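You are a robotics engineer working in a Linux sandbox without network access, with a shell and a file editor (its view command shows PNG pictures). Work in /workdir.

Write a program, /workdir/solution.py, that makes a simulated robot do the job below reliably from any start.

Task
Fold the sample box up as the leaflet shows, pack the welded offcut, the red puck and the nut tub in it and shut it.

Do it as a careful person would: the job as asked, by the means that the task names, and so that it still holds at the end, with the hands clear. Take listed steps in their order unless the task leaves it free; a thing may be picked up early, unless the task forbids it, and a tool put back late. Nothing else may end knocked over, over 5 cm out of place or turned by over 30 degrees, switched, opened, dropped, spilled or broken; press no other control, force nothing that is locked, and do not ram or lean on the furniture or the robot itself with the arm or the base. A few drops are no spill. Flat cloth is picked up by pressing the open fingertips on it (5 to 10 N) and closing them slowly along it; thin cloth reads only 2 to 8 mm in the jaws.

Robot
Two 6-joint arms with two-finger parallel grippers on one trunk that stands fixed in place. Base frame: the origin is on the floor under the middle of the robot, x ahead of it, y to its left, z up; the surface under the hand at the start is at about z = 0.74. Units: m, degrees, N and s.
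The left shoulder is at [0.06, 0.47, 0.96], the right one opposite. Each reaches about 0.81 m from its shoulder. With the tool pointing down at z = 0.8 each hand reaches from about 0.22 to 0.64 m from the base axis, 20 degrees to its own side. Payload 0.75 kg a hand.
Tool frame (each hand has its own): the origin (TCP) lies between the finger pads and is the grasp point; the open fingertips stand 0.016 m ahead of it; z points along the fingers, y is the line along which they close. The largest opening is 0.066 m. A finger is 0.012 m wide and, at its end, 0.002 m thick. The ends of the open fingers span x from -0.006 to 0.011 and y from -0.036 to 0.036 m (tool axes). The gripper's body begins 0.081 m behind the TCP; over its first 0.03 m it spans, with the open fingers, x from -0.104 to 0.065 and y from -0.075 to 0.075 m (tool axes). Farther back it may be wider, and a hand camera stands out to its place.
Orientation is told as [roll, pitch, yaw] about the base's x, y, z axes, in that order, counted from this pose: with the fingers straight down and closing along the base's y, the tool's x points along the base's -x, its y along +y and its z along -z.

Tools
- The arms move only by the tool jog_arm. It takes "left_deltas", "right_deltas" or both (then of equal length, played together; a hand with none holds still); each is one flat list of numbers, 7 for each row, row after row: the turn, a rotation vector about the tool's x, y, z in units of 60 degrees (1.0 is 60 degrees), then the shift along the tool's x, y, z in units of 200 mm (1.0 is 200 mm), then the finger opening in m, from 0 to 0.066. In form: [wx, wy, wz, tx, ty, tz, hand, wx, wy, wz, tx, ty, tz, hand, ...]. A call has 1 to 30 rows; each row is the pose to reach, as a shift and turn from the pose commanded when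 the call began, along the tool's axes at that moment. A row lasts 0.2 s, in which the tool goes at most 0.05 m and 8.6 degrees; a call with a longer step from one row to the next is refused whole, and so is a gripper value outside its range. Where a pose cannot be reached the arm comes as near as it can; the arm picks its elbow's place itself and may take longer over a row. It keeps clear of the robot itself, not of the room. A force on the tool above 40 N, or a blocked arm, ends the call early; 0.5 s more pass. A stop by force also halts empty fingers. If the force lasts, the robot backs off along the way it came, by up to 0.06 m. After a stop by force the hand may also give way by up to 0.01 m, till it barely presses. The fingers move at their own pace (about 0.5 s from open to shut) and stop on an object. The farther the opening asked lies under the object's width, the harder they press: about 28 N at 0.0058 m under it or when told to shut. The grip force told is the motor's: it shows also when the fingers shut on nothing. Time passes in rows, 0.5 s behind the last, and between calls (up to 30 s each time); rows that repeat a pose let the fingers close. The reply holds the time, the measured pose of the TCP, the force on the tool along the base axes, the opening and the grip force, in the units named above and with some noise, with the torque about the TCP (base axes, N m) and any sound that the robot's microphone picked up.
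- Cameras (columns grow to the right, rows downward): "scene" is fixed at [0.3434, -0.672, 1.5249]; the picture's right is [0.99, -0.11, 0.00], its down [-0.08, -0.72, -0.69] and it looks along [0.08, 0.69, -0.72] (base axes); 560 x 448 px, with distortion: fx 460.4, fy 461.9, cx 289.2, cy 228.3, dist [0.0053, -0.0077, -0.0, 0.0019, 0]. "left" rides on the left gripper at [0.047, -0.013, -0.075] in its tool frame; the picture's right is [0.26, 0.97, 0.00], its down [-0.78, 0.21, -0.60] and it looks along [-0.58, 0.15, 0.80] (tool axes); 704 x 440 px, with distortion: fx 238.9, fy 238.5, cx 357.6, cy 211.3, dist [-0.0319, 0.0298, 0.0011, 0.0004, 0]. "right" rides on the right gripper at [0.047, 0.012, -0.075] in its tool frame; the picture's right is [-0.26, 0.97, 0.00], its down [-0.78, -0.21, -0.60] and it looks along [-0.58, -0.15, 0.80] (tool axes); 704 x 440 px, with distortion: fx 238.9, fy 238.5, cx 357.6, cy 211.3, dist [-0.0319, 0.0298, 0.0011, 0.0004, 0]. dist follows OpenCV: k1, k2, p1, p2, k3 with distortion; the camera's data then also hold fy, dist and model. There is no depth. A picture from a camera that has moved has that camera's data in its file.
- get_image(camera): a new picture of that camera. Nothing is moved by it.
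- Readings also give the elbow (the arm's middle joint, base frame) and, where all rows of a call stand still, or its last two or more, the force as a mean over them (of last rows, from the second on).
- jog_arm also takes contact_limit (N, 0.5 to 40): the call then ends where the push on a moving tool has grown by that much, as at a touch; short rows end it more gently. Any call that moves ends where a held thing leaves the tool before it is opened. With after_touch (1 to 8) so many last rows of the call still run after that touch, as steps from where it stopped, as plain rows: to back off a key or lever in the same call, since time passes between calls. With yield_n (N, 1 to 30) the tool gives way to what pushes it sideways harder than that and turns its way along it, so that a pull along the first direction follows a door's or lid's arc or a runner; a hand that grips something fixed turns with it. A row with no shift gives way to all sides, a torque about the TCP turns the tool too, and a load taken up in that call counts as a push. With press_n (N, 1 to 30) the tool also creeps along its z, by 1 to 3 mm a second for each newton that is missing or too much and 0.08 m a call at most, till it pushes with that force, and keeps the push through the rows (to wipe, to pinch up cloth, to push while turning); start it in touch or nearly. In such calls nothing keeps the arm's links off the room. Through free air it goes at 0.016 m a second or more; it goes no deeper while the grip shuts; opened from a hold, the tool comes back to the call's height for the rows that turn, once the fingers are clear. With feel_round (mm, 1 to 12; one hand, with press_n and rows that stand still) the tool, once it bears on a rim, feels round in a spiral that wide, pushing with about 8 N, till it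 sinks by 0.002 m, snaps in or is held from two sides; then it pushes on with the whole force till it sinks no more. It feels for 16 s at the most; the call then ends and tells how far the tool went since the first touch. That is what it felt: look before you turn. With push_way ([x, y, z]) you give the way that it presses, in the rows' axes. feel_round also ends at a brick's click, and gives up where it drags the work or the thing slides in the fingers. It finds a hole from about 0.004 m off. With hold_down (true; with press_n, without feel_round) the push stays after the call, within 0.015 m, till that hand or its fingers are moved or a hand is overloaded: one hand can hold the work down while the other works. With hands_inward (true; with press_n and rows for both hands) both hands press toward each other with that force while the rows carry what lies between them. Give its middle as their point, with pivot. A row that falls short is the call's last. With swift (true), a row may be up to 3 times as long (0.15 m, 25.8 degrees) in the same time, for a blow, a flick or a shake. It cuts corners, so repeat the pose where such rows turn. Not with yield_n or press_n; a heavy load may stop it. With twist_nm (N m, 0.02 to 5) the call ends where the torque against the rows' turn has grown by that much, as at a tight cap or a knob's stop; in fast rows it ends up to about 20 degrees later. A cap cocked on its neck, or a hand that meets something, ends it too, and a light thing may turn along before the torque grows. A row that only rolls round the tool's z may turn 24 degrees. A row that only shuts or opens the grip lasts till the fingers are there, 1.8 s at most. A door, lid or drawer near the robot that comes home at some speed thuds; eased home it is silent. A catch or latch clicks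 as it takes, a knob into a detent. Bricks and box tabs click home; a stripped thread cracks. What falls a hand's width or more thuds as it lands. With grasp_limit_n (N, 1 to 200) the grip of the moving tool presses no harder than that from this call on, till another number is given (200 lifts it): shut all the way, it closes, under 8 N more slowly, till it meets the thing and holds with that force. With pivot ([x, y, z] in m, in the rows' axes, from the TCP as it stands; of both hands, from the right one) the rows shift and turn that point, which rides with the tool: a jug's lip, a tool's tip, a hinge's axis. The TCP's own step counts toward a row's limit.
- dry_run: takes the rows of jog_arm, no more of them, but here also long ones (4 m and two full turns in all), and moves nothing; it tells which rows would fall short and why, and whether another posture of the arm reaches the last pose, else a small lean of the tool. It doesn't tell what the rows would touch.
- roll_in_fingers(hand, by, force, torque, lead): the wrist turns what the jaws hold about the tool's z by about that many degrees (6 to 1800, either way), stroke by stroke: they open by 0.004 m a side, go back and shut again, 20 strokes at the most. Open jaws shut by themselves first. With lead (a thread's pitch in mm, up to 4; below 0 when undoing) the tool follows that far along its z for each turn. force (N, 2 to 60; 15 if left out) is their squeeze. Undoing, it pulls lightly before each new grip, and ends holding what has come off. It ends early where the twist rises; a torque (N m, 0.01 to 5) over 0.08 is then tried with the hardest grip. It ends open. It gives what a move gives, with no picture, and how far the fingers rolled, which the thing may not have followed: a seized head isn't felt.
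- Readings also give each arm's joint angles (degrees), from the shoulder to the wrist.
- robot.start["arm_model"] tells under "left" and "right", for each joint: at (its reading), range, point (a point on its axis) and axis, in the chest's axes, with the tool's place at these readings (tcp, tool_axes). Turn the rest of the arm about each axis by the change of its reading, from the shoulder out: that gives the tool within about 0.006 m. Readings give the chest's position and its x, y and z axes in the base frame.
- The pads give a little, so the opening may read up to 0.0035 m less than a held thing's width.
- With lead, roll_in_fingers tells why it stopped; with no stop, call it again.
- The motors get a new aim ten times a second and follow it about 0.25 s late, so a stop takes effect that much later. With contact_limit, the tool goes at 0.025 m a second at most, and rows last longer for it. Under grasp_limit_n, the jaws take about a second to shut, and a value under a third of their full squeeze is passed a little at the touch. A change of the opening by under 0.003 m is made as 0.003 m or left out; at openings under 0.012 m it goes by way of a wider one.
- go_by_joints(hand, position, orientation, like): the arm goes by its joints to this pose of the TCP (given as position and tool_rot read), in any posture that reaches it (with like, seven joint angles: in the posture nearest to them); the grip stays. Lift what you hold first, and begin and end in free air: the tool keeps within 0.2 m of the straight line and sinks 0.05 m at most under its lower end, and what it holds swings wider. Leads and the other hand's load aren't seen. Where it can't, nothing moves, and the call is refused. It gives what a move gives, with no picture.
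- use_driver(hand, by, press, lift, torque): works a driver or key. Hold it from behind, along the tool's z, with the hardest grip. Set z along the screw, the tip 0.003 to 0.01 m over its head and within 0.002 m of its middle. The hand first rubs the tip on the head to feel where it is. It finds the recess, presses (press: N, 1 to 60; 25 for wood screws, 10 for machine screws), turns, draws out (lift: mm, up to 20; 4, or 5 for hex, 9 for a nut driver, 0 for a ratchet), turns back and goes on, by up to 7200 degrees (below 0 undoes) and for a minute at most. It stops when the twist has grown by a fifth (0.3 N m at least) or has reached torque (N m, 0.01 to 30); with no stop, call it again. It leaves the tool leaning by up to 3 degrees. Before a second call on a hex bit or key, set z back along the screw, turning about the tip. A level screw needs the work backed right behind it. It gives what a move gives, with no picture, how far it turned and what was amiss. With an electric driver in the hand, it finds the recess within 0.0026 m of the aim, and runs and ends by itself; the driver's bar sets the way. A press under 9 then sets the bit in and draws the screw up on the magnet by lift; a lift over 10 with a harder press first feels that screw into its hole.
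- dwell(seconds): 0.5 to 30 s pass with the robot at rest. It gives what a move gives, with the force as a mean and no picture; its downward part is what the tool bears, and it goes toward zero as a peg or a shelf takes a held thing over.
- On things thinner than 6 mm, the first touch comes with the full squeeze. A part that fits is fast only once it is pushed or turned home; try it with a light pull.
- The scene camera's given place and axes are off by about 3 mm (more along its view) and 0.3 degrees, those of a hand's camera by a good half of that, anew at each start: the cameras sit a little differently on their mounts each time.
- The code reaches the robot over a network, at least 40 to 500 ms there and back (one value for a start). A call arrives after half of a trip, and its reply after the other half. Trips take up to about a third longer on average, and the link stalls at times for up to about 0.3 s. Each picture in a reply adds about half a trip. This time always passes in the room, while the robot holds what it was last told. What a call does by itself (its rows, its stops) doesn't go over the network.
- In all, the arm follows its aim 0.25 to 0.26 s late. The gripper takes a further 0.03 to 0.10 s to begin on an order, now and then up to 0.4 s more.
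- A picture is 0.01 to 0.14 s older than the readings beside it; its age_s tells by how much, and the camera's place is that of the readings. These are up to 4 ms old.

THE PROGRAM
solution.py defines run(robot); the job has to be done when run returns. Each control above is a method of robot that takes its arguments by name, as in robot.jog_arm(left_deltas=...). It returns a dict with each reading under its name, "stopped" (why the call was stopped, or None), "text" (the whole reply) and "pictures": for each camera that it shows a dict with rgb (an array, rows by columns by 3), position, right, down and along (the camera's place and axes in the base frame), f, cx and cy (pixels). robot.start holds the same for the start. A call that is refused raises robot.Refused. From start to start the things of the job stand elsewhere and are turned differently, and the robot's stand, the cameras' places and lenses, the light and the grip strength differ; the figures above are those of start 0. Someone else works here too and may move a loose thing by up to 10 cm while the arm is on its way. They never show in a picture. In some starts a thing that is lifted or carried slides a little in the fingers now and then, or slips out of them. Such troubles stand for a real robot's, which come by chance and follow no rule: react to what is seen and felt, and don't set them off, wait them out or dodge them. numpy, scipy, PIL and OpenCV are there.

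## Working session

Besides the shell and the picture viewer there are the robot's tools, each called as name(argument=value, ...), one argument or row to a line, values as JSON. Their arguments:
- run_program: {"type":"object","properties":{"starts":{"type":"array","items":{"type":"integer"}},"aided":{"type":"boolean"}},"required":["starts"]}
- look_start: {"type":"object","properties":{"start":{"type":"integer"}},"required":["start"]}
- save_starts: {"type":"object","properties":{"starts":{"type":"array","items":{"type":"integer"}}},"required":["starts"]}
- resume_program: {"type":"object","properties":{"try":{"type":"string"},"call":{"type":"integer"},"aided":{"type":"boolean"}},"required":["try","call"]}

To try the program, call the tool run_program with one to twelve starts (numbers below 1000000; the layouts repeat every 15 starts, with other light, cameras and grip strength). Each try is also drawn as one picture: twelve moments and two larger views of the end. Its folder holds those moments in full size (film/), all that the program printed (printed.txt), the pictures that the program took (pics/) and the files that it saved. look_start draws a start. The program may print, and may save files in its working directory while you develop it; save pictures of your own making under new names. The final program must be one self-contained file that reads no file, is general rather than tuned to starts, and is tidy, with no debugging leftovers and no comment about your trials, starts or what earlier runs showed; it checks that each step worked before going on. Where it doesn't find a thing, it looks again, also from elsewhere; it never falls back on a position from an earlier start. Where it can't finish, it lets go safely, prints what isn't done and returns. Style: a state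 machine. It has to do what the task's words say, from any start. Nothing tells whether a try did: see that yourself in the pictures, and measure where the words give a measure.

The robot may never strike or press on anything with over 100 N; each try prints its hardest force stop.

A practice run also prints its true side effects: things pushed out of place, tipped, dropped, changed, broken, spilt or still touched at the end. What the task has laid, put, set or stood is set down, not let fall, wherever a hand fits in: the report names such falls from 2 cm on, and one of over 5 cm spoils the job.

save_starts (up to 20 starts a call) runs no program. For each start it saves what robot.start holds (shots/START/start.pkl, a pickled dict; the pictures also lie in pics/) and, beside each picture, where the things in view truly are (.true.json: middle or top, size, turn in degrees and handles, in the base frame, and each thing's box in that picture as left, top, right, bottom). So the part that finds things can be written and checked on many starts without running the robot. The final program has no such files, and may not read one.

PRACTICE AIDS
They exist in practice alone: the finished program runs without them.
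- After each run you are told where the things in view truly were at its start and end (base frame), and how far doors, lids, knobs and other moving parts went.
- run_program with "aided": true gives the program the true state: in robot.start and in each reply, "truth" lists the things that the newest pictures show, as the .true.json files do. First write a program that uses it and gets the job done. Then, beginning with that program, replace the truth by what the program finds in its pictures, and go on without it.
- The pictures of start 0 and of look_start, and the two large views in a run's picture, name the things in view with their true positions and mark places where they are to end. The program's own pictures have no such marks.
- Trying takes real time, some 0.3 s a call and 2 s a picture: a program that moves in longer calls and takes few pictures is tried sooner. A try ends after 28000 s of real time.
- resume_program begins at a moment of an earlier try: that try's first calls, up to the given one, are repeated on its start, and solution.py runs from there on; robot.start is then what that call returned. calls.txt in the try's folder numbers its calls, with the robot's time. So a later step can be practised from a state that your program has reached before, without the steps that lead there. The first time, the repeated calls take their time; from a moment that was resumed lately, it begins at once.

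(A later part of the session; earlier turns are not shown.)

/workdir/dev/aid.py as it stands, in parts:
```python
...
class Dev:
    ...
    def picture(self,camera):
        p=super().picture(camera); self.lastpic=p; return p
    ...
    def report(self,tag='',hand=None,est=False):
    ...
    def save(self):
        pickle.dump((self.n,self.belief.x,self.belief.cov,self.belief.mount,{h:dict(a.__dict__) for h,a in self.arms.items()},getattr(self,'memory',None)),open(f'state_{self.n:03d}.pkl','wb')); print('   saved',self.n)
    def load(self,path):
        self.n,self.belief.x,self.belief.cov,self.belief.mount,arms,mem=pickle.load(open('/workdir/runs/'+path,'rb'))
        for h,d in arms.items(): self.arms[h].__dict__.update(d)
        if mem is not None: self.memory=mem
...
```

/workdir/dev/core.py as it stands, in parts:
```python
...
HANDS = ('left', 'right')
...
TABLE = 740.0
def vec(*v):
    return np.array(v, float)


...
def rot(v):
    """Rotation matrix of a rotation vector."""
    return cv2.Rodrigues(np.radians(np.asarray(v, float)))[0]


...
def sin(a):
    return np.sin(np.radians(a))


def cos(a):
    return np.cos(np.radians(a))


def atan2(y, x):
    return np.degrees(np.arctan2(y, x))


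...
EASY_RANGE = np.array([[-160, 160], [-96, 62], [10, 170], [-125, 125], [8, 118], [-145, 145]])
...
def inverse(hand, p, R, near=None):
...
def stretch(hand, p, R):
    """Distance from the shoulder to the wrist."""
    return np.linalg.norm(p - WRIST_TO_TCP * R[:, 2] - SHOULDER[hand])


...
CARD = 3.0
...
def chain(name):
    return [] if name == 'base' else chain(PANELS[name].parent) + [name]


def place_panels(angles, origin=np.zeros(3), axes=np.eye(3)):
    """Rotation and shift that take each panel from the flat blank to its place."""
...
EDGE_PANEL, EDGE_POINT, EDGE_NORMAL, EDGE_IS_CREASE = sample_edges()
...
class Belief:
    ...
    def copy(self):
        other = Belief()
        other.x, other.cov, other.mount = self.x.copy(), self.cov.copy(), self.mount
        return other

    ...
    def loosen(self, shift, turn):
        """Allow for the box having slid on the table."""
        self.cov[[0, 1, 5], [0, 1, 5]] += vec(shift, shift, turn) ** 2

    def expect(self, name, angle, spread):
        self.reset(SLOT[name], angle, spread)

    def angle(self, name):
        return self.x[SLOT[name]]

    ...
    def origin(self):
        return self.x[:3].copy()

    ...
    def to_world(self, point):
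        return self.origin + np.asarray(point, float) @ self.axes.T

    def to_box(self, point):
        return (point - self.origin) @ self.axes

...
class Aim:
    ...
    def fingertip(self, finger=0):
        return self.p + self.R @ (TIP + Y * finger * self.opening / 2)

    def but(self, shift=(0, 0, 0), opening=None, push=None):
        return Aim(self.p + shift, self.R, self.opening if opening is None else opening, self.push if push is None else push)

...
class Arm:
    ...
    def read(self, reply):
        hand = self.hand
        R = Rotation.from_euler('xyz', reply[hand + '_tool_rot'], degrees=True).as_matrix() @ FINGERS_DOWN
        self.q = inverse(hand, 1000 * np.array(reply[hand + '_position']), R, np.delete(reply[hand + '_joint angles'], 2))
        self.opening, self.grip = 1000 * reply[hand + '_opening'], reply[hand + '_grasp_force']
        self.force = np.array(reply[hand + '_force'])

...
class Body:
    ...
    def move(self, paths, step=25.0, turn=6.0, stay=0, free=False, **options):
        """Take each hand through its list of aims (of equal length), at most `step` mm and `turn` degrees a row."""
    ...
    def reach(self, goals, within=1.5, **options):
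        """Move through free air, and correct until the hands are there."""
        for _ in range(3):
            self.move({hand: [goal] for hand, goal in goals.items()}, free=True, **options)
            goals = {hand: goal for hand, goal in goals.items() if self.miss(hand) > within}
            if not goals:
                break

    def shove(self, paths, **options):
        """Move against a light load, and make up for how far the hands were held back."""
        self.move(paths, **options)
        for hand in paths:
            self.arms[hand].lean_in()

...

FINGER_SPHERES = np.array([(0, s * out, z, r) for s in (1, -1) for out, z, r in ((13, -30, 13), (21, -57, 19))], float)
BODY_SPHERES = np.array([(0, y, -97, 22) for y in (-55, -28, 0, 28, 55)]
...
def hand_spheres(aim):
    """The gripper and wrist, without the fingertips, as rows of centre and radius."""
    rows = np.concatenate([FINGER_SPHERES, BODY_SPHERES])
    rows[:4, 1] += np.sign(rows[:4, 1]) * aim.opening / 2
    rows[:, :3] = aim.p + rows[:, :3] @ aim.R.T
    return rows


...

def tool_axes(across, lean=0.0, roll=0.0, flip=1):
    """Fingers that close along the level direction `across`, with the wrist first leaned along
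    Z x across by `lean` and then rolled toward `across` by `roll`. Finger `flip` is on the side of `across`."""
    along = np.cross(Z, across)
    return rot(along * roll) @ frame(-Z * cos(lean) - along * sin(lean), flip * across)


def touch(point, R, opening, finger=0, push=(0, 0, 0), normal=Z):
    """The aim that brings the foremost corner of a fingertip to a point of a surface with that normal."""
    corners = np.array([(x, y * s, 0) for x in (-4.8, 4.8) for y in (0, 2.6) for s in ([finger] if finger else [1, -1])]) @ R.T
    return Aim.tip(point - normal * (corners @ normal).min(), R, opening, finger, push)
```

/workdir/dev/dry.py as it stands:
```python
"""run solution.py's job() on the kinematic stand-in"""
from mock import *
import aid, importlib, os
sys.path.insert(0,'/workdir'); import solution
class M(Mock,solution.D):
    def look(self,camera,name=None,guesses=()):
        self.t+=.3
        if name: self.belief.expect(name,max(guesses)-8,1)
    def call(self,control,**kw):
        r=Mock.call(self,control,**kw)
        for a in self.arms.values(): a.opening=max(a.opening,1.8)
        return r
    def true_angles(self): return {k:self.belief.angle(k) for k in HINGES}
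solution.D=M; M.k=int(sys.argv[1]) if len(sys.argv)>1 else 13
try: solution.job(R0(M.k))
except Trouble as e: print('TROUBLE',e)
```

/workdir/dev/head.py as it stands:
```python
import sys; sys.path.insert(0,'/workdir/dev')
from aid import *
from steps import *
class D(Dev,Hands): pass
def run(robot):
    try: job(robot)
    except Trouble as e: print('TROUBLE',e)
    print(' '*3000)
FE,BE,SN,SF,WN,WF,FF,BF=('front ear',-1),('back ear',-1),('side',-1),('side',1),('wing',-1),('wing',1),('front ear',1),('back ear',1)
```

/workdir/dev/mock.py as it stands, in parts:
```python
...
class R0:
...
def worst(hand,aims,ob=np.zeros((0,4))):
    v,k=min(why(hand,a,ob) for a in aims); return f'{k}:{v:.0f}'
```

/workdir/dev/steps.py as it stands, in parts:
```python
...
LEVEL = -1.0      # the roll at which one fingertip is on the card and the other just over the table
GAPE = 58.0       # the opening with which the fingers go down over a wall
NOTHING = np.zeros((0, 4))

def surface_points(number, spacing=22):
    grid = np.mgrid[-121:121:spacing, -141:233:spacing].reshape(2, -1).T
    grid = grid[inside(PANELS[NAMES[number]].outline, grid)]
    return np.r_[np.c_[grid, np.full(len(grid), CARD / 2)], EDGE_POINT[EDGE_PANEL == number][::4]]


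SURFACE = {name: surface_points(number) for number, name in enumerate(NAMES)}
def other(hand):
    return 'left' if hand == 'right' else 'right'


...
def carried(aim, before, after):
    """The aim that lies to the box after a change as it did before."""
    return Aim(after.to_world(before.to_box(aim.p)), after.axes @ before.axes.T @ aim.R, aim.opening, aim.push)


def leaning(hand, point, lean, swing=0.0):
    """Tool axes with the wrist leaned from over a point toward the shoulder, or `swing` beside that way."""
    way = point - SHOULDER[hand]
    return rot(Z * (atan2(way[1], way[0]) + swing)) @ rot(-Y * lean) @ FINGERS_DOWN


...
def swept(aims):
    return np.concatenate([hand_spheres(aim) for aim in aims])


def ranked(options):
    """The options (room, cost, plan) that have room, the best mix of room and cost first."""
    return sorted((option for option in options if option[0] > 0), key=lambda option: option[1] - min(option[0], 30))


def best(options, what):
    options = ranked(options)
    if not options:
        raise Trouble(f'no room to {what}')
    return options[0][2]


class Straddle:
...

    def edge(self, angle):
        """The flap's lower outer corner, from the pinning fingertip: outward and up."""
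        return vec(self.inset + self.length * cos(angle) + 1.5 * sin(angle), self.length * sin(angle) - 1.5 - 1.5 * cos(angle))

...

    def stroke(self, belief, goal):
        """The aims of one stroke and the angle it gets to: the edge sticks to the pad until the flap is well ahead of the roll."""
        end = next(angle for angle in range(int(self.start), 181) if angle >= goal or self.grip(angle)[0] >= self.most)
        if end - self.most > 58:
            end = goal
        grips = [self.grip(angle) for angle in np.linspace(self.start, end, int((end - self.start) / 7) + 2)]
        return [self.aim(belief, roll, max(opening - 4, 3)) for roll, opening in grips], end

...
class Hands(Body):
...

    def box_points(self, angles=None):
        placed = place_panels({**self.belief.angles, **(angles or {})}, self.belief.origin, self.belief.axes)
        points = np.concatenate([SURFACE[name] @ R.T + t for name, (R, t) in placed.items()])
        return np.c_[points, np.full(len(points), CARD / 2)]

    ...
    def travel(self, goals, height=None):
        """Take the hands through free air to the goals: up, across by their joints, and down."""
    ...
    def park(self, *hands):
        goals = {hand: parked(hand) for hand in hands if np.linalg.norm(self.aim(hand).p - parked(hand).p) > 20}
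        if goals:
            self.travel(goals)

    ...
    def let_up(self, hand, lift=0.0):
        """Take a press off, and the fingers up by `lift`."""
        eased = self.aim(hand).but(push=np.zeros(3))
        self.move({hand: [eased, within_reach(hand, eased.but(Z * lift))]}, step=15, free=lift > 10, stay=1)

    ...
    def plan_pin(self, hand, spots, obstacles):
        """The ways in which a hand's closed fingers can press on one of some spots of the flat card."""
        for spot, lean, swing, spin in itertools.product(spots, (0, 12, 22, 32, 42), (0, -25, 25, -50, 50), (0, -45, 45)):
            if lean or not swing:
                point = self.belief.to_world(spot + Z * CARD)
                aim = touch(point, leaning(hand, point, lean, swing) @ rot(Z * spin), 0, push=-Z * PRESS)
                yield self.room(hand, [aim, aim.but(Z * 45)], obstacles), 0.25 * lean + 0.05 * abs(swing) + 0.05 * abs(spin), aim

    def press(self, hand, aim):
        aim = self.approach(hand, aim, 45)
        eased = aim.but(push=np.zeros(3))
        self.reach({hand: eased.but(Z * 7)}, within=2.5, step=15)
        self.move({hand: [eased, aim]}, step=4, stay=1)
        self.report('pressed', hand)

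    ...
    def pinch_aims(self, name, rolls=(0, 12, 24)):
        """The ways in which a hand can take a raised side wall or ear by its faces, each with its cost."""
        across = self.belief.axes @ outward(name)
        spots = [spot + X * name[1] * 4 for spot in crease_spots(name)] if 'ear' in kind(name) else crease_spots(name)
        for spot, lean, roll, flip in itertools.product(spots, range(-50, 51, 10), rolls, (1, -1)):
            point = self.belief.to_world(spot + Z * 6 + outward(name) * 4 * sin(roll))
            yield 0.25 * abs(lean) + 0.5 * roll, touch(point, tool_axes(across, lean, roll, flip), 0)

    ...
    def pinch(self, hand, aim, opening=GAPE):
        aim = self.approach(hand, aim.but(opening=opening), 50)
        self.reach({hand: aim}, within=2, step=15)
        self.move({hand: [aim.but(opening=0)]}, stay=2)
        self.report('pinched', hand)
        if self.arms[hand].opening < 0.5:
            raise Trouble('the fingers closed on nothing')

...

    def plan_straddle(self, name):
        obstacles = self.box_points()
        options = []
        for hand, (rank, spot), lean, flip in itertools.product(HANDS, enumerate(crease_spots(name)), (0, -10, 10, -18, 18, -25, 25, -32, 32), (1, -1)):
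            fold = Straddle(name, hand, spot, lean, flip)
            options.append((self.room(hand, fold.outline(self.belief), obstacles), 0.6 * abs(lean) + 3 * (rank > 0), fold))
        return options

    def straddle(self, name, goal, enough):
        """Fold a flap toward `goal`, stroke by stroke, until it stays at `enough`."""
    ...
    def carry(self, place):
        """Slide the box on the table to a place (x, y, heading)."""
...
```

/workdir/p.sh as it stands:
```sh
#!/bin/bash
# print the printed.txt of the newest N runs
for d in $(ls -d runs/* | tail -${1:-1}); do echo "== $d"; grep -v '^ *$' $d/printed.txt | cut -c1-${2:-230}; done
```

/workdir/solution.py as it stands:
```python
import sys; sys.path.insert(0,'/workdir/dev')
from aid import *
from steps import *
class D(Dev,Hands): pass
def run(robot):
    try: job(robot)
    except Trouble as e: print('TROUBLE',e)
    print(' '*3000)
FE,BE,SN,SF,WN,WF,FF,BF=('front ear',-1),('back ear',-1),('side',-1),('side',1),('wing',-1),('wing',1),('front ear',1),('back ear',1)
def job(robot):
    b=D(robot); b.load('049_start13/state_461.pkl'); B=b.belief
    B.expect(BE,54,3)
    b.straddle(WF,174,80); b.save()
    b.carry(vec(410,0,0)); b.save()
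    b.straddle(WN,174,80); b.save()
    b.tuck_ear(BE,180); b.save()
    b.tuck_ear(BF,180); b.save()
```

View /workdir/runs/050_start13/film.png

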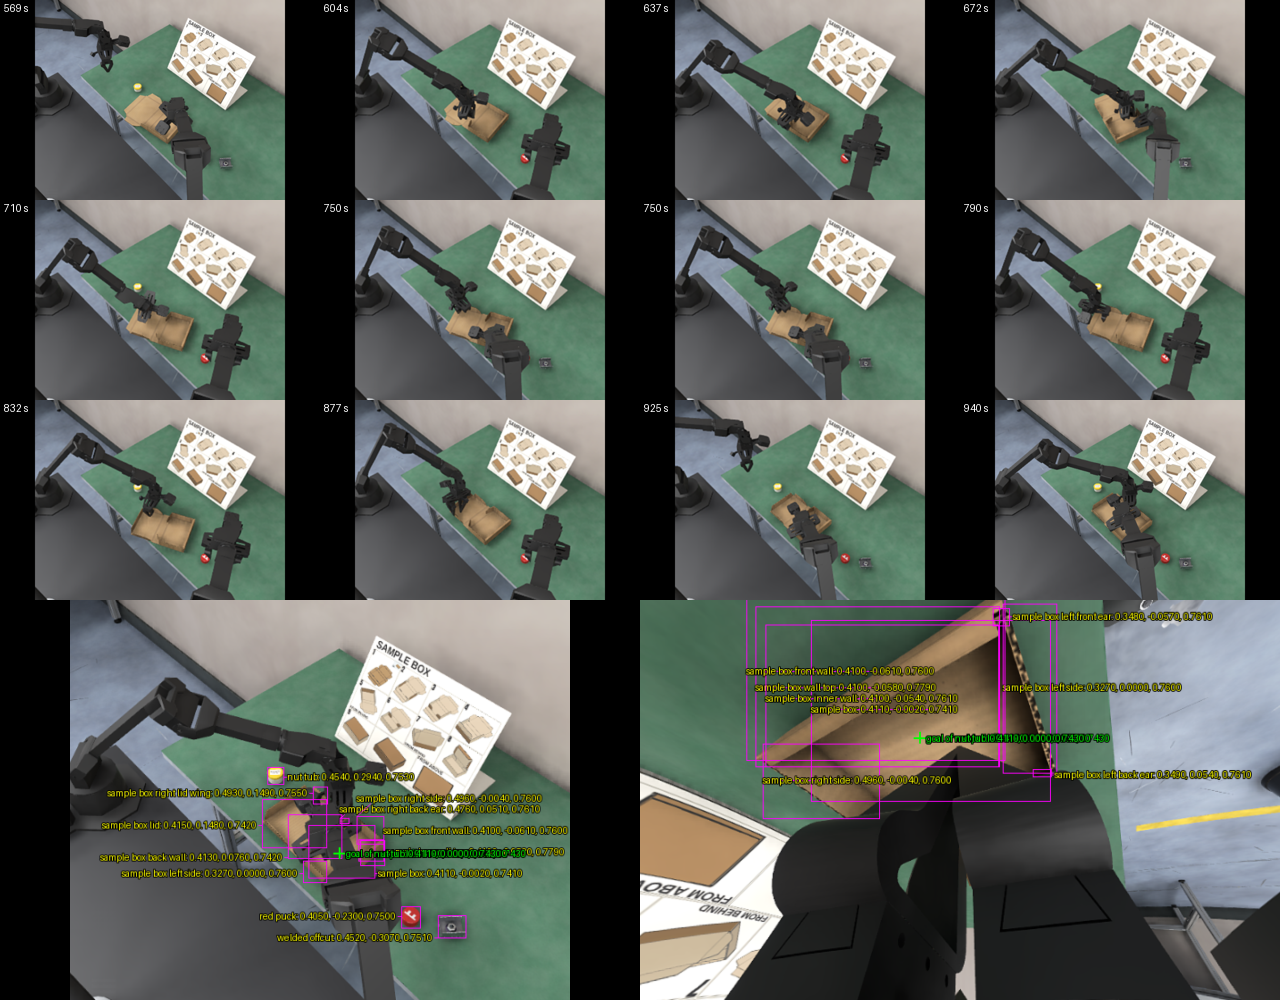

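```bash
cd /workdir
python3 - <<'E'
s=open('dev/steps.py').read()
old=s[s.index('    def edge(self, angle):'):s.index('    def stroke(self')]
new='''    def edge(self, angle, short=0.0):
        """The flap's outer face at its edge, or `short` of it, from the pinning fingertip: outward and up."""
        radius = self.length - short
        return vec(self.inset + radius * cos(angle) + 1.5 * sin(angle), radius * sin(angle) - 1.5 - 1.5 * cos(angle))

    def grip(self, angle):
        """Roll and opening that bring the flap to an angle."""
        edge, depth = self.edge(angle), min(self.edge(self.start)[1] + CARD, 14)
        roll = np.clip(atan2(edge[1], edge[0]) - np.degrees(np.arcsin(min(1, depth / np.linalg.norm(edge)))), LEVEL, self.most)
        if angle - roll > 90:
            roll = min(atan2(*self.edge(angle, depth)[::-1]), self.most)
            return roll, self.inset * (cos(roll) + sin(roll) * cos(angle - roll) / sin(angle - roll)) + 1.5
        return roll, edge @ [cos(roll), sin(roll)] - 0.1 * (edge @ [-sin(roll), cos(roll)])

'''
s=s.replace(old,new)
s+='''
    # ---- the lid

    def plan_raise(self):
        angles = np.linspace(0, 92, 9)
        flat, raised = self.box_points(), self.box_points({'back': 90, 'lid': 12})
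        spots = [vec(x, y, 0) for y in (5, -8) for x in (0, -30, 30)]
        options = []
        for hand, share in itertools.product(HANDS, (0.7, 0.5, 0.3)):
            grips = ranked((min(self.room(hand, [aim.but(opening=GAPE)], flat), self.room(hand, self.swing(aim, 'back', angles[4::4], share), NOTHING)),
                            cost + 40 * (0.7 - share), aim) for s in (1, -1) for cost, aim in self.pinch_aims(('wing', s), (0,)))
            for room, cost, aim in grips[:4:2]:
                obstacles = np.r_[raised, swept(self.swing(aim.but(opening=GAPE), 'back', angles[::2], share))]
                options += [(min(room, o[0]), cost + o[1], (hand, aim, share, o[2])) for o in self.plan_pin(other(hand), spots, obstacles)]
        return options

    def raise_back(self):
        belief = self.belief
        options = self.plan_raise()
        hand, grip, share, pin = best(options, 'raise the back wall')
        print('   raise', hand, belief.to_box(grip.fingertip()), grip.R[:, 2] @ belief.axes * 10, share, 'pin', belief.to_box(pin.fingertip()), pin.R[:, 2] @ belief.axes * 10, ranked(options)[0][0])
        before = belief.copy()
        self.park(hand)
        self.press(other(hand), pin)
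        self.pinch(hand, carried(grip, before, belief))
        path = self.swing(self.aim(hand), 'back', np.linspace(0, 92, 13), share)
        for part in np.array_split(path[1:], 4):
            self.shove({hand: part}, step=12, turn=4)
            self.report('swung', [hand, other(hand)])
        self.move({hand: path[:5:-1]}, step=15, stay=1)
        self.report('back', [hand, other(hand)])
        freed = self.aim(hand).but(opening=GAPE)
        self.move({hand: [freed]}, stay=2)
        self.move({hand: [freed.but(-freed.R[:, 2] * 45)]}, free=True)
        self.let_up(other(hand), 50)
        belief.loosen(4, 2)
        belief.expect('back', 42, 10)
        belief.expect('lid', 0, 6)
        self.look(other(hand))
        self.look(hand)
        self.report('raised', None, True)

    def lid_path(self, R, stations, push=0.0):
        aims = []
        for back, lid, offset in stations:
            axes, shift = place_panels({'back': back, 'lid': lid}, self.belief.origin, self.belief.axes)['lid']
            aims.append(touch(axes @ vec(0, 190, -offset) + shift, R, 0, push=-Z * push, normal=-axes[:, 2]))
        return aims

    def lid_stations(self):
        back, lid = self.belief.angle('back'), self.belief.angle('lid')
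        return [(back, lid, 32), (back, lid, 12)] + [(back + (90 - back) * k, lid + max(15 - lid, 0) * k, 12 * (1 - k)) for k in (0.33, 0.67, 1)] \\
            + [(90, max(angle, lid), 0) for angle in (26, 37, 48, 58)]

    def plan_shut(self):
        stations = self.lid_stations()
        obstacles = np.r_[self.box_points({'back': 90, 'lid': 58}), self.box_points({'back': 90, 'lid': 40})]
        options = []
        for hand, lean, swing, spin in itertools.product(HANDS, (15, 25, 35, 45), (0, -25, 25, -50, 50), (0, -45, 45)):
            R = leaning(hand, self.belief.to_world(vec(0, 60, 0)), lean, swing) @ rot(Z * spin)
            if -R[:, 2] @ self.belief.axes[:, 1] > 0.3:
                path = self.lid_path(R, stations[:1] + stations[4::2] + [(90, 90, 0)])
                room = min(self.room(hand, path[:1], self.box_points()), self.room(hand, path, NOTHING))
                options.append((room, 0.05 * abs(swing) + 0.05 * abs(spin), (hand, R, swept(path[:-1]))))
        plans = []
        for room, cost, (hand, R, needed) in ranked(options)[:6]:
            for s in (1, -1):
                for more, aim in self.pinch_aims(('side', s), (0,)):
                    aim = aim.but(Z * 14)
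                    plans.append((min(room, self.room(other(hand), [aim.but(opening=30)], np.r_[obstacles, needed])), cost + more, (hand, R, aim)))
        return plans
'''
open('dev/steps.py','w').write(s)
E
cat dev/head.py > solution.py; cat >> solution.py <<'E'
def job(robot):
    b=D(robot); b.load('050_start13/state_532.pkl'); B=b.belief
    B.expect(BF,93,3); B.expect(WN,80,3)
    b.straddle(WN,176,86); b.save()
    b.carry(vec(405,-40,25)); b.save()
    b.straddle('flap',176,89); b.save()
    for pl in ((405,-40,25),(410,0,0),(410,-30,-15),(410,-40,10),(420,0,15),(400,-60,0),(430,-40,40)):
        keep=B.x.copy(); B.x[[0,1,5]]=pl
        r=ranked(b.plan_raise()); B.expect('back',45,1); s=ranked(b.plan_shut())
        print(pl,r and (r[0][:2],r[0][2][0],r[0][2][2]),s and (s[0][:2],s[0][2][0],s[0][2][1][:,2]@B.axes*10,B.to_box(s[0][2][2].fingertip()),s[0][2][2].R[:,2]@B.axes*10))
        B.x[:]=keep
E
cd dev; time python3 dry.py
```

```text
   straddle left [-79.5 160.    0. ] -10 1
  t 39 n 545
  t 57 n 552
   straddle left [  0. 204.   0.] 0 -1
  t 95 n 565
(405, -40, 25) ((np.float64(3.465704484921588), 37.75), 'left', 0.3) ((np.float64(9.965559354791601), 11.25), 'left', array([-1.5, -5.5, -8.2]), array([-84. , -35. ,  23.1]), array([ 0. ,  6.4, -7.7]))
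(410, 0, 0) ((np.float64(1.9393777824185463), 23.0), 'left', 0.7) ((np.float64(9.96598463421364), 11.25), 'left', array([ 1.5, -5.5, -8.2]), array([ 84. , -35. ,  23.1]), array([-0. ,  6.4, -7.7]))
(410, -30, -15) ((np.float64(4.3253135228835475), 24.25), 'left', 0.7) ((np.float64(9.97316980363236), 11.25), 'left', array([ 2.8, -5. , -8.2]), array([ 84. , -35. ,  23.1]), array([-0. ,  6.4, -7.7]))
(410, -40, 10) ((np.float64(3.791411540498302), 30.75), 'left', 0.5) ((np.float64(9.961251271006574), 10.0), 'left', array([ 1.9, -3.8, -9.1]), array([ 84. , -35. ,  23.1]), array([-0. ,  6.4, -7.7]))
(420, 0, 15) ((np.float64(3.284819937404187), 34.0), 'left', 0.3) ((np.float64(9.960839204849172), 11.25), 'left', array([-0. , -5.7, -8.2]), array([-84. , -35. ,  23.1]), array([ 0. ,  6.4, -7.7]))
(400, -60, 0) ((np.float64(4.064929245200247), 31.0), 'left', 0.5) ((np.float64(9.965984634213655), 11.25), 'left', array([ 1.3, -6.9, -7.1]), array([ 84. , -35. ,  23.1]), array([-0. ,  6.4, -7.7]))
(430, -40, 40) [] ((np.float64(9.650134389455737), 8.75), 'left', array([-3.5, -6.2, -7.1]), array([-84. ,  35. ,  22.4]), array([ 0. , -5. , -8.7]))
real	0m7.859s
user	0m7.722s
sys	0m0.104s
```

```bash
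cd /workdir; cat dev/head.py > solution.py; cat >> solution.py <<'E'
def job(robot):
    b=D(robot); b.load('050_start13/state_532.pkl'); B=b.belief
    B.expect(BF,93,3); B.expect(WN,80,3)
    b.straddle(WN,176,86); b.save()
    b.carry(vec(405,-40,25)); b.save()
    b.straddle('flap',176,89); b.save()
    b.carry(vec(410,-25,-8)); b.save()
    b.raise_back(); b.save()
    R=leaning('left',B.to_world(vec(0,60,0)),32,-25)
    grip=touch(B.to_world(vec(84,-18,20)),tool_axes(B.axes@X,-40,0,1),0)
    if grip.R[:,2]@B.axes[:,1]<0: grip=touch(B.to_world(vec(84,-18,20)),tool_axes(B.axes@X,40,0,1),0)
    if b.room('right',[grip],NOTHING)<0: grip.R=grip.R@rot(Z*180); grip=touch(B.to_world(vec(84,-18,20)),grip.R,0)
    print(R[:,2]@B.axes*10,grip.R[:,2]@B.axes*10,b.room('right',[grip],NOTHING),b.room('left',b.lid_path(R,b.lid_stations()),hand_spheres(grip)))
    b.park('left'); b.pinch('right',grip,36)
    b.move({'right': [b.aim('right').but(push=-Z * 12)]}, stay=1)
    P=b.lid_path(R,b.lid_stations())
    b.travel({'left':P[0].but(Z*25)}); b.look('left'); P=b.lid_path(R,b.lid_stations()); b.reach({'left':P[0]},within=3); b.save()
    for a in P[1:]:
        b.shove({'left':[a]},step=10); b.report('lid',HANDS)
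    b.picture('right'); b.picture('scene'); b.save()
E
cd dev; time python3 dry.py
```

```text
   straddle left [-79.5 160.    0. ] -10 1
  t 39 n 545
  t 57 n 552
   straddle left [  0. 204.   0.] 0 -1
  t 95 n 565
  t 115 n 572
   raise left [-79.5 145.    8.4] [-0.  -5.  -8.7] 0.5 pin [30.  -8.   6.2] [ 0.9  6.6 -7.4] 2.7586616974074083
  t 144 n 586
[ 2.  -4.9 -8.5] [-0.   6.4 -7.7] 28.25023324980124 40.017765946127156
  t 167 n 594
  t 178 n 602
real	0m2.223s
user	0m2.389s
sys	0m0.036s
```

```bash
cd /workdir; python3 - <<'E'
s=open('dev/steps.py').read()
s=s.replace("options += [(min(room, o[0]), cost + o[1], (hand, aim, share, o[2])) for o in self.plan_pin(other(hand), spots, obstacles)]",
"options += [(min(room, o[0]), cost + o[1], (hand, aim, share, o[2])) for o in self.plan_pin(other(hand), spots, obstacles) if o[2].R[:,2]@self.belief.axes[:,1]<0.5]")
open('dev/steps.py','w').write(s)
E
cd dev; time python3 dry.py
```

```text
   straddle left [-79.5 160.    0. ] -10 1
  t 39 n 545
  t 57 n 552
   straddle left [  0. 204.   0.] 0 -1
  t 95 n 565
  t 115 n 572
TROUBLE no room to raise the back wall
real	0m2.185s
user	0m2.339s
sys	0m0.040s
```

```bash
cd /workdir; python3 - <<'E'
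s=open('dev/core.py').read()
old=s[s.index('FINGER_SPHERES = '):s.index('def tool_axes')]
new='''FINGER_SPHERES = np.array([(x, s * y, z, r) for x, y, z, r in (
    (-1.5, 4.3, 4, 4), (6.5, 4.3, 4, 4), (-4.5, 7.7, -10, 6), (7.5, 7.7, -10, 6), (-8, 13, -30, 9.5), (8, 13, -30, 9.5), (0, 21, -57, 19))
    for s in (1, -1)])
BODY_SPHERES = np.array([(0, y, -97, 22) for y in (-55, -28, 0, 28, 55)]
                        + [(-84, 0, -104, 29), (-48, 0, -115, 24), (48, 0, -86, 24), (0, 0, -135, 36), (0, 0, -170, 36), (0, 0, -200, 40)], float)
HAND_SPHERES = np.r_[FINGER_SPHERES, BODY_SPHERES]
JAW_SIDE = np.r_[np.sign(FINGER_SPHERES[:, 1]), np.zeros(len(BODY_SPHERES))]
GAP_WORTH = np.where(HAND_SPHERES[:, 2] > -35, 4, 2)   # the fingers are placed more surely than the wrist


def hand_spheres(aim):
    """The gripper and wrist, without the last of the fingertips, as rows of centre and radius."""
    centres = HAND_SPHERES[:, :3] + np.outer(JAW_SIDE, Y) * aim.opening / 2
    return np.c_[aim.p + centres @ aim.R.T, HAND_SPHERES[:, 3]]


def gaps(spheres, others):
    return (cdist(spheres[:, :3], others[:, :3]) - others[:, 3]).min(1, initial=np.inf) - spheres[:, 3]


def gap_between(spheres, others):
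    return gaps(spheres, others).min()


def freedom(hand, aim, obstacles):
    """The least of the margins, in mm, that an aim leaves to the arm's limits, the table, the robot's plate and obstacles."""
    margin = 590 - stretch(hand, aim.p, aim.R)
    if margin <= 0:
        return margin
    q = inverse(hand, aim.p, aim.R)
    spheres = hand_spheres(aim)
    centres, radii = spheres[:, :3], spheres[:, 3]
    to_plate = np.hypot(np.maximum(centres[:, 0] - 177, 0), np.maximum(centres[:, 2] - 830, 0)) - radii
    return min(margin, 2 * np.minimum(q - EASY_RANGE[:, 0], EASY_RANGE[:, 1] - q).min(), to_plate.min() - 18,
               3 * ((centres[:, 2] - radii)[12:].min() - TABLE - 6), (GAP_WORTH * gaps(spheres, obstacles)).min())


'''
s=s.replace(old,new)
open('dev/core.py','w').write(s)
s=open('dev/steps.py').read()
s=s.replace("def surface_points(number, spacing=22):","def surface_points(number, spacing=11):").replace("EDGE_POINT[EDGE_PANEL == number][::4]]","EDGE_POINT[EDGE_PANEL == number][::2]]")
s=s.replace('''    def box_points(self, angles=None):
        placed = place_panels({**self.belief.angles, **(angles or {})}, self.belief.origin, self.belief.axes)
        points = np.concatenate([SURFACE[name] @ R.T + t for name, (R, t) in placed.items()])
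        return''','''    def box_points(self, angles=None, without=None):
        """What stands up of the box, as small spheres."""
        placed = place_panels({**self.belief.angles, **(angles or {})}, self.belief.origin, self.belief.axes)
        points = np.concatenate([SURFACE[name] @ R.T + t for name, (R, t) in placed.items() if without not in chain(name)])
        points = points[points[:, 2] > self.belief.origin[2] + 12]
        return''')
s=s.replace("return np.c_[points, np.full(len(points), CARD / 2)]","return np.c_[points, np.full(len(points), CARD / 2)] if len(points) else np.array([[0,0,0,1.]])")
s=s.replace("""    def plan_straddle(self, name):
        obstacles = self.box_points()""","""    def plan_straddle(self, name):
        obstacles = self.box_points(without=name)""")
s=s.replace(" if o[2].R[:,2]@self.belief.axes[:,1]<0.5]","]")
s=s.replace("spots = [vec(x, y, 0) for y in (5, -8) for x in (0, -30, 30)]","spots = [vec(x, y, 0) for y in (8, -8) for x in (0, -35, 35)]")
open('dev/steps.py','w').write(s)
E
cd dev; time python3 dry.py
```

```text
   straddle left [-79.5 160.    0. ] -10 1
  t 39 n 545
  t 57 n 552
   straddle left [  0. 204.   0.] 0 -1
  t 96 n 565
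  t 116 n 572
   raise left [-79.5 145.    8.4] [-0.  -5.  -8.7] 0.5 pin [35.  -8.   5.8] [-1.5  5.1 -8.5] 2.3283647315531653
  t 146 n 586
[ 2.  -4.9 -8.5] [-0.   6.4 -7.7] 28.25023324980124 40.017765946127156
  t 168 n 594
  t 179 n 602
real	0m2.384s
user	0m2.517s
sys	0m0.047s
```

resume_program(
  try="050_start13",
  call=532,
  aided=true,
)

```text
start 13: the program ran to its end; ended at 1053 s after 54 calls; force stops 1, the hardest at 40 N; side effects: labbox left dust is still touched; picture: runs/051_start13/film.png
truly, at the start (base frame, m): sample box middle [0.418, -0.005, 0.741], turned -11.0 degrees; welded offcut middle [0.452, -0.307, 0.751], turned 140.0 degrees; sample box inside top [0.418, -0.003, 0.743], turned -11.0 degrees; red puck middle [0.405, -0.23, 0.75], turned -86.0 degrees; nut tub middle [0.454, 0.294, 0.753], turned -41.0 degrees; sample box left back ear middle [0.333, 0.091, 0.741], turned to 0.0 degrees (shut 90.0, open 0.0); sample box left lid wing middle [0.357, 0.163, 0.741], turned to 0.0 degrees (shut 90.0, open 0.0); sample box left side middle [0.317, 0.015, 0.741], turned to 0.0 degrees (shut 90.0, open 0.0); sample box back wall middle [0.433, 0.071, 0.741], turned to -0.0 degrees (shut 90.0, open 0.0); sample box inner wall middle [0.394, -0.124, 0.741], turned to 0.0 degrees (shut 90.0, open 0.0); sample box lid middle [0.447, 0.142, 0.741], turned to -0.0 degrees (shut 90.0, open 0.0); sample box wall top middle [0.398, -0.103, 0.741], turned to -0.0 degrees (shut 90.0, open 0.0); sample box front wall middle [0.402, -0.081, 0.741], turned to -0.0 degrees (shut 90.0, open 0.0); sample box lid flap middle [0.461, 0.209, 0.741], turned to 0.0 degrees (shut 90.0, open 0.0); sample box left front ear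 middle [0.302, -0.062, 0.741], turned to 0.0 degrees (shut 90.0, open 0.0); sample box right front ear middle [0.503, -0.102, 0.741], turned to -0.0 degrees (shut 90.0, open 0.0)
truly, at the end (base frame, m): sample box middle [0.41, -0.041, 0.742], turned -2.0 degrees; welded offcut middle [0.452, -0.307, 0.751], turned 140.0 degrees; sample box inside top [0.41, -0.04, 0.744], turned -2.0 degrees; red puck middle [0.405, -0.23, 0.75], turned -86.0 degrees; nut tub middle [0.454, 0.294, 0.753], turned -41.0 degrees; sample box left lid wing middle [0.334, 0.033, 0.838], turned to 85.5 degrees (shut 90.0, open 0.0); sample box right side middle [0.495, -0.045, 0.76], turned to 89.0 degrees (shut 90.0, open 0.0); sample box right back ear middle [0.476, 0.01, 0.76], turned to 95.5 degrees (shut 90.0, open 0.0); sample box inner wall middle [0.408, -0.093, 0.761], turned to 88.2 degrees (shut 90.0, open 0.0); sample box wall top middle [0.408, -0.097, 0.779], turned to 90.6 degrees (shut 90.0, open 0.0); sample box front wall middle [0.408, -0.101, 0.761], turned to 90.0 degrees (shut 90.0, open 0.0); sample box back wall middle [0.413, 0.019, 0.761], turned to 85.6 degrees (shut 90.0, open 0.0); sample box lid middle [0.415, 0.041, 0.83], turned to -17.8 degrees (shut 90.0, open 0.0); sample box left back ear middle [0.35, 0.015, 0.762], turned to 95.6 degrees (shut 90.0, open 0.0); sample box lid flap middle [0.415, 0.048, 0.883], turned to 97.2 degrees (shut 90.0, open 0.0); sample box left side middle [0.326, -0.038, 0.762], turned to 89.3 degrees (shut 90.0, open 0.0)
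truly, parts that move: sample box left back ear turns from 90 (shut) to 0 (open) degrees: 0 at the start, 0 to 172 on the way, 95.6 at the end; sample box left lid wing turns from 90 (shut) to 0 (open) degrees: 0 at the start, 0 to 172 on the way, 85.5 at the end; sample box left side turns from 90 (shut) to 0 (open) degrees: 0 at the start, 0 to 89.7 on the way, 89.3 at the end; sample box back wall turns from 90 (shut) to 0 (open) degrees: -0 at the start, -0.5 to 91.9 on the way, 85.6 at the end; sample box inner wall turns from 90 (shut) to 0 (open) degrees: 0 at the start, 0 to 97.9 on the way, 88.2 at the end; sample box lid turns from 90 (shut) to 0 (open) degrees: -0 at the start, -31.4 to 2.8 on the way, -17.8 at the end; sample box wall top turns from 90 (shut) to 0 (open) degrees: -0 at the start, -0 to 90.6 on the way, 90.6 at the end; sample box front wall turns from 90 (shut) to 0 (open) degrees: -0 at the start, -0 to 90.7 on the way, 90 at the end
```

```bash
cd /workdir; ./p.sh 1 200
```

```text
== runs/051_start13
   straddle left [-79.5 160.    0. ] -10 1
[538] pinned: top=81 inner=98 flap=86 S+=88 BE+=93 W+=95 S-=88 BE-=93 W-=80 box[411  -2 742  -1] |l e[-2  0 -1] o65.9 F[-1 -1 14]
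[540] stroke to 176: W-=172 |l e[-3  0  0] o14.8 F[ 1  1 18]
[542] rest: W-=93 |l e[0 0 0] o66.0 F[10 -7 -6]
   saved 543
[549] pinched: front=89 FE-=89 |r e[1 1 1] o1.8 F[ 6 12 -8]
[553] carried: box[406 -38 742  25] |r e[3 2 4] o57.8 F[-1 -1 -9]
   saved 553
   straddle left [  0. 204.   0.] 0 -1
[558] pinned: |l e[ 0 -1  0] o65.9 F[-2  5 14]
[560] stroke to 176: flap=172 |l e[0 0 0] o15.7 F[ 0 -2 19]
[562] rest: flap=96 |l e[ 1 -1  1] o66.0 F[  2 -12  -6]
   saved 563
[569] pinched: box[402 -35 742  25] |r e[-1  0 -1] o1.9 F[10  5 -1]
[573] carried: box[411 -25 742  -8] |r e[1 2 5] o57.5 F[ 3  5 -7]
   saved 573
   raise left [-79.5 145.    9.7] [-0.  -7.7 -6.4] 0.7 pin [35.  -8.   5.8] [-1.5  5.1 -8.5] 0.04524611914899879
[577] pressed: |r e[1 2 6] o0.0 F[ 4  5 19]
[581] pinched: top=85 inner=94 W-=90 |l e[-1  0 -1] o1.8 F[ 9 -4 -1]
[582] swung: top=89 inner=90 back=8 lid=3 box[411 -26 746  -8] |l e[-1  7 -4] o1.8 F[ -1   4 -10] |r e[2 1 5] o0.0 F[ 3  3 20]
[583] swung: back=34 lid=-4 box[410 -31 745  -5] |l e[-6  7 -5] o2.0 F[-18  19   3] |r e[ 4 -1  5] o0.0 F[ 4  3 18]
[584] swung: back=81 lid=-31 W-=87 box[409 -35 742  -4] |l e[-7 -1 -2] o2.2 F[-17  19   3] |r e[ 4 -2  4] o0.0 F[ 6  3 18]
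[585] swung: back=92 lid=-25 BE+=114 BE-=114 box[411 -40 741  -3] |l e[-4  5  5] o2.2 F[-21  27  14] |r e[ 5 -3  3] o0.0 F[ 2 -1 19]
   !! 586 stopped in row 2 (left hand): the force on the tool passed its limit at 40 N (the readings are from after the stop); the commanded pose is now the mea
TROUBLE stopped in row 2 (left hand): the force on the tool passed its limit at 40 N (the readings are from after the stop); the commanded pose is now the measured one
```

```bash
cd /workdir
python3 - <<'E'
s=open('dev/steps.py').read()
a=s.index('    def plan_raise(self):'); b=s.index('    def lid_path(')
s=s[:a]+'''    def plan_raise(self):
        angles = np.linspace(0, 60, 9)
        flat, raised = self.box_points(), self.box_points({'back': 90, 'lid': 20})
        spots = [vec(x, y, 0) for y in (14, 2) for x in (0, -35, 35)]
        options = []
        for hand in HANDS:
            grips = ranked((min(self.room(hand, [aim.but(opening=GAPE)], flat), self.room(hand, self.swing(aim, 'back', angles[4::4], 1), NOTHING)),
                            cost, aim) for s in (1, -1) for cost, aim in self.pinch_aims(('wing', s), (0,)))
            for room, cost, aim in grips[:4]:
                obstacles = np.r_[raised, swept(self.swing(aim.but(opening=GAPE), 'back', angles[::2], 1))]
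                options += [(min(room, o[0]), cost + o[1] - min(room,30) - min(o[0],30), (hand, aim, o[2],room,o[0])) for o in self.plan_pin(other(hand), spots, obstacles)]
        return options

    def raise_back(self):
        belief = self.belief
        options = self.plan_raise()
        hand, grip, pin,r1,r2 = best(options, 'raise the back wall')
        print('   raise', hand, belief.to_box(grip.fingertip()), grip.R[:, 2] @ belief.axes * 10, 'pin', belief.to_box(pin.fingertip()), pin.R[:, 2] @ belief.axes * 10, r1,r2)
        before = belief.copy()
        self.park(hand)
        self.press(other(hand), pin)
        self.pinch(hand, carried(grip, before, belief))
        path = self.swing(self.aim(hand), 'back', np.linspace(0, 60, 10), 1)
        for part in np.array_split(np.array(path[1:]), 3):
            self.move({hand: part}, step=12, turn=4)
            self.report('swung', [hand, other(hand)])
        self.move({hand: path[:3:-1]}, step=15, stay=1)
        self.report('back', [hand, other(hand)])
        freed = self.aim(hand).but(opening=GAPE)
        self.move({hand: [freed]}, stay=2)
        self.move({hand: [freed.but(-freed.R[:, 2] * 45)]}, free=True)
        belief.loosen(4, 2)
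        belief.expect('back', 28, 10)
        belief.expect('lid', 0, 6)
        self.look(hand)
        self.report('raised', None, True)

'''+s[b:]
open('dev/steps.py','w').write(s)
E
cat dev/head.py > solution.py; cat >> solution.py <<'E'
def job(robot):
    b=D(robot); b.load('051_start13/state_573.pkl'); B=b.belief
    b.raise_back(); b.save()
    R=leaning('left',B.to_world(vec(0,60,0)),35,-25)
    def push(stations):
        P=b.lid_path(R,stations)
        print('room',b.room('left',P,hand_spheres(b.aim('right'))),b.room('left',P[:1],b.box_points()))
        b.travel({'left':P[0].but(Z*25)}); b.look('left'); P=b.lid_path(R,stations); b.reach({'left':P[0]},within=3); b.save()
        for a in P[1:]:
            b.move({'left':[a]},step=10); b.report('lid',HANDS)
        return P
    P=push(b.lid_stations()[:6])
    b.move({'left':P[::-1][:4]+[P[2].but(B.axes@Y*25),P[2].but(B.axes@Y*25+Z*40)]},step=15,free=True)
    b.let_up('right',60)
    B.expect('back',45,8); B.expect('lid',12,8); B.loosen(3,2); b.look('left'); b.look('right'); b.report('up',None,True); b.save()
    grip=touch(B.to_world(vec(84,-12,20)),tool_axes(B.axes@X,-35,0,1),0)
    if grip.R[:,2]@B.axes[:,1]<0: grip=touch(B.to_world(vec(84,-12,20)),tool_axes(B.axes@X,35,0,1),0)
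    if b.room('right',[grip],NOTHING)<0: grip.R=grip.R@rot(Z*180); grip=touch(B.to_world(vec(84,-12,20)),grip.R,0)
    print(R[:,2]@B.axes*10,grip.R[:,2]@B.axes*10,b.room('right',[grip.but(opening=36)],b.box_points()),b.room('right',[grip],b.box_points({'back':90,'lid':48},('side',1))))
    b.pinch('right',grip,36)
    b.move({'right': [b.aim('right').but(push=-Z * 12)]}, stay=1)
    push(b.lid_stations()[:8])
    b.picture('right'); b.picture('scene'); b.save()
E
cd dev; time python3 dry.py
```

```text
   raise left [-79.5 145.    9.1] [-0.  -6.4 -7.7] pin [35.  14.   6.5] [-2.   6.4 -7.4] 31.291323700861255 0.44545341401086347
  t 26 n 585
room 39.719819257234676 23.79077749802282
  t 31 n 587
  t 46 n 594
[ 2.2 -5.3 -8.2] [-0.   5.7 -8.2] 17.394086889408236 0.023117782319566516
!! step too long [31.9 25.4 25.4 25.3  5.7  3.   2.3  2.3  2.2  2.2  2.3  2.3  2.2  2.2  2.2  2.3  2.2  2.2  2.2  2.2  2.2  2.2  2.2  2.2  2.2  2.2  2.2  2.2 52.6 31.6]
room 46.261617975726 46.261617975726
  t 63 n 601
  t 72 n 608
real	0m1.337s
user	0m1.384s
sys	0m0.072s
```

```bash
cd /workdir/dev; cat > m6.py <<'E'
from mock import *
from steps import *
import aid
class M(Mock,aid.Dev,Hands): pass
M.k=13
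b=M(R0(13)); b.load('051_start13/state_573.pkl'); B=b.belief
flat=b.box_points(); up=b.box_points({'back':90,'lid':15})
g=[a for c,a in b.pinch_aims(('wing',-1),(0,)) if np.allclose(B.to_box(a.fingertip())[1],145,atol=1) and abs(a.R[:,2]@B.axes[:,1]+.64)<.03 and b.room('left',[a],NOTHING)>0][0]
sw=swept(b.swing(g.but(opening=GAPE),'back',np.linspace(0,60,5),1))
for y in (14,2):
  for x in (0,35):
    for lean in (12,22,32):
      for swing in (0,-25,25):
        p=B.to_world(vec(x,y,3)); a=touch(p,leaning('right',p,lean,swing),0)
        print(x,y,lean,swing,a.R[:,2]@B.axes*10,worst('right',[a,a.but(Z*45)]),[round((GAP_WORTH*gaps(hand_spheres(a),o)).min()) for o in (flat,up,sw)])
E
python3 m6.py
```

```text
0 14 12 0 [ 1.   1.8 -9.8] table:16 [61, -45, 8]
0 14 12 -25 [ 1.7  1.2 -9.8] table:16 [72, -43, -5]
0 14 12 25 [ 0.2  2.1 -9.8] table:16 [59, -39, -25]
0 14 22 0 [ 1.8  3.3 -9.3] table:15 [36, -33, 13]
0 14 22 -25 [ 3.   2.2 -9.3] table:15 [45, -46, -14]
0 14 22 25 [ 0.3  3.7 -9.3] table:15 [38, -33, -16]
0 14 32 0 [ 2.6  4.6 -8.5] q4(15):13 [11, -33, 14]
0 14 32 -25 [ 4.3  3.1 -8.5] table:13 [13, -39, -4]
0 14 32 25 [ 0.4  5.3 -8.5] table:13 [19, -35, 8]
35 14 12 0 [ 1.1  1.8 -9.8] q1(56):12 [62, -45, 36]
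35 14 12 -25 [ 1.7  1.1 -9.8] q1(57):10 [72, -44, 9]
35 14 12 25 [ 0.3  2.1 -9.8] q1(57):10 [56, -39, 50]
35 14 22 0 [ 2.   3.2 -9.3] table:16 [36, -33, 46]
35 14 22 -25 [ 3.1  2.  -9.3] table:16 [48, -47, 15]
35 14 22 25 [ 0.5  3.7 -9.3] table:16 [38, -32, 49]
35 14 32 0 [ 2.8  4.5 -8.5] table:13 [10, -33, 53]
35 14 32 -25 [ 4.5  2.9 -8.5] table:13 [17, -32, 12]
35 14 32 25 [ 0.7  5.3 -8.5] table:13 [19, -35, 54]
0 2 12 0 [ 1.   1.8 -9.8] table:17 [59, -43, 9]
0 2 12 -25 [ 1.7  1.2 -9.8] table:17 [55, -48, 12]
0 2 12 25 [ 0.2  2.1 -9.8] table:17 [61, -44, -20]
0 2 22 0 [ 1.9  3.3 -9.3] table:16 [39, -47, 20]
0 2 22 -25 [ 3.1  2.2 -9.3] table:16 [38, -42, 2]
0 2 22 25 [ 0.3  3.7 -9.3] table:16 [44, -42, 1]
0 2 32 0 [ 2.6  4.6 -8.5] q4(13):10 [19, -25, 31]
0 2 32 -25 [ 4.3  3.  -8.5] table:13 [7, -42, 16]
0 2 32 25 [ 0.5  5.3 -8.5] table:13 [28, -27, 25]
35 2 12 0 [ 1.1  1.8 -9.8] table:17 [59, -40, 54]
35 2 12 -25 [ 1.8  1.1 -9.8] q1(55):15 [55, -47, 24]
35 2 12 25 [ 0.3  2.1 -9.8] q1(55):15 [56, -39, 53]
35 2 22 0 [ 2.   3.2 -9.3] table:16 [38, -47, 50]
35 2 22 -25 [ 3.2  2.  -9.3] table:16 [39, -42, 37]
35 2 22 25 [ 0.5  3.7 -9.3] table:16 [44, -43, 54]
35 2 32 0 [ 2.9  4.5 -8.5] table:13 [17, -26, 61]
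35 2 32 -25 [ 4.5  2.8 -8.5] table:13 [8, -24, 31]
35 2 32 25 [ 0.7  5.3 -8.5] table:13 [27, -26, 67]
```

```bash
cd /workdir/dev; cat > m6.py <<'E'
from mock import *
from steps import *
import aid
class M(Mock,aid.Dev,Hands): pass
M.k=13
b=M(R0(13)); b.load('051_start13/state_573.pkl'); B=b.belief
for s in (1,-1):
  flat=b.box_points(None,('side',s)); ups=[b.box_points({'back':90,'lid':l},('side',s)) for l in (15,35,50,58)]
  for y in (10,-5,-20):
    for lean in (15,25,35,45):
      for flip in (1,-1):
        a=touch(B.to_world(vec(84*s,y,22)),tool_axes(B.axes@X,-lean,0,flip),0)
        if a.R[:,2]@B.axes[:,1]<0: a=touch(B.to_world(vec(84*s,y,22)),tool_axes(B.axes@X,lean,0,flip),0)
        r=b.room('right',[a.but(opening=36)],flat)
        if r>0: print(s,y,lean,flip,round(r),[round((GAP_WORTH*gaps(hand_spheres(a),o)).min()) for o in ups])
E
python3 m6.py
```

```text
1 10 15 1 5 [-38, -21, -29, -22]
1 10 15 -1 2 [-7, -20, -31, -23]
1 10 25 1 16 [-20, -22, -24, -30]
1 10 25 -1 14 [0, -20, -23, -30]
1 10 35 1 21 [3, -21, -30, -26]
1 10 35 -1 21 [13, -3, -24, -26]
1 10 45 1 22 [31, 0, -16, -36]
1 10 45 -1 22 [34, 23, -27, -34]
1 -5 15 1 11 [-27, -19, -26, -34]
1 -5 15 -1 9 [-6, -10, -22, -25]
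1 -5 25 1 21 [-2, -24, -35, -32]
1 -5 25 -1 19 [0, -2, -34, -33]
1 -5 35 1 25 [27, 0, -18, -21]
1 -5 35 -1 25 [26, 19, -31, -24]
1 -5 45 1 7 [6, 6, 3, -16]
1 -5 45 -1 26 [34, 34, -9, -17]
1 -20 15 1 17 [-10, -31, -26, -25]
1 -20 15 -1 15 [-16, -4, -34, -34]
1 -20 25 1 25 [20, -4, -10, -14]
1 -20 25 -1 24 [11, 17, -20, -17]
1 -20 35 1 17 [17, 17, 10, -4]
1 -20 35 -1 28 [32, 32, -1, -8]
1 -20 45 1 2 [4, 4, 4, 4]
1 -20 45 -1 17 [18, 18, 18, -7]
-1 10 15 -1 40 [-7, -20, -31, -23]
-1 10 25 1 22 [-20, -22, -22, -30]
-1 10 25 -1 40 [0, -16, -23, -30]
-1 10 35 1 21 [3, -21, -30, -26]
-1 10 35 -1 22 [13, -1, -24, -26]
-1 10 45 1 27 [31, 0, -16, -36]
-1 10 45 -1 26 [33, 24, -27, -34]
-1 -5 15 -1 45 [-6, -10, -22, -25]
-1 -5 25 1 28 [-2, -25, -35, -32]
-1 -5 25 -1 37 [0, -2, -34, -33]
-1 -5 35 1 20 [27, 0, -18, -21]
-1 -5 35 -1 21 [26, 19, -31, -24]
-1 -5 45 1 7 [6, 6, 3, -13]
-1 -5 45 -1 28 [34, 34, -9, -17]
-1 -20 15 -1 49 [-16, -4, -34, -34]
-1 -20 25 1 32 [19, -4, -10, -11]
-1 -20 25 -1 34 [11, 17, -20, -16]
-1 -20 35 1 17 [17, 17, 10, -4]
-1 -20 35 -1 20 [32, 32, -1, -6]
-1 -20 45 1 2 [2, 2, 2, 2]
-1 -20 45 -1 17 [18, 18, 18, -8]
```

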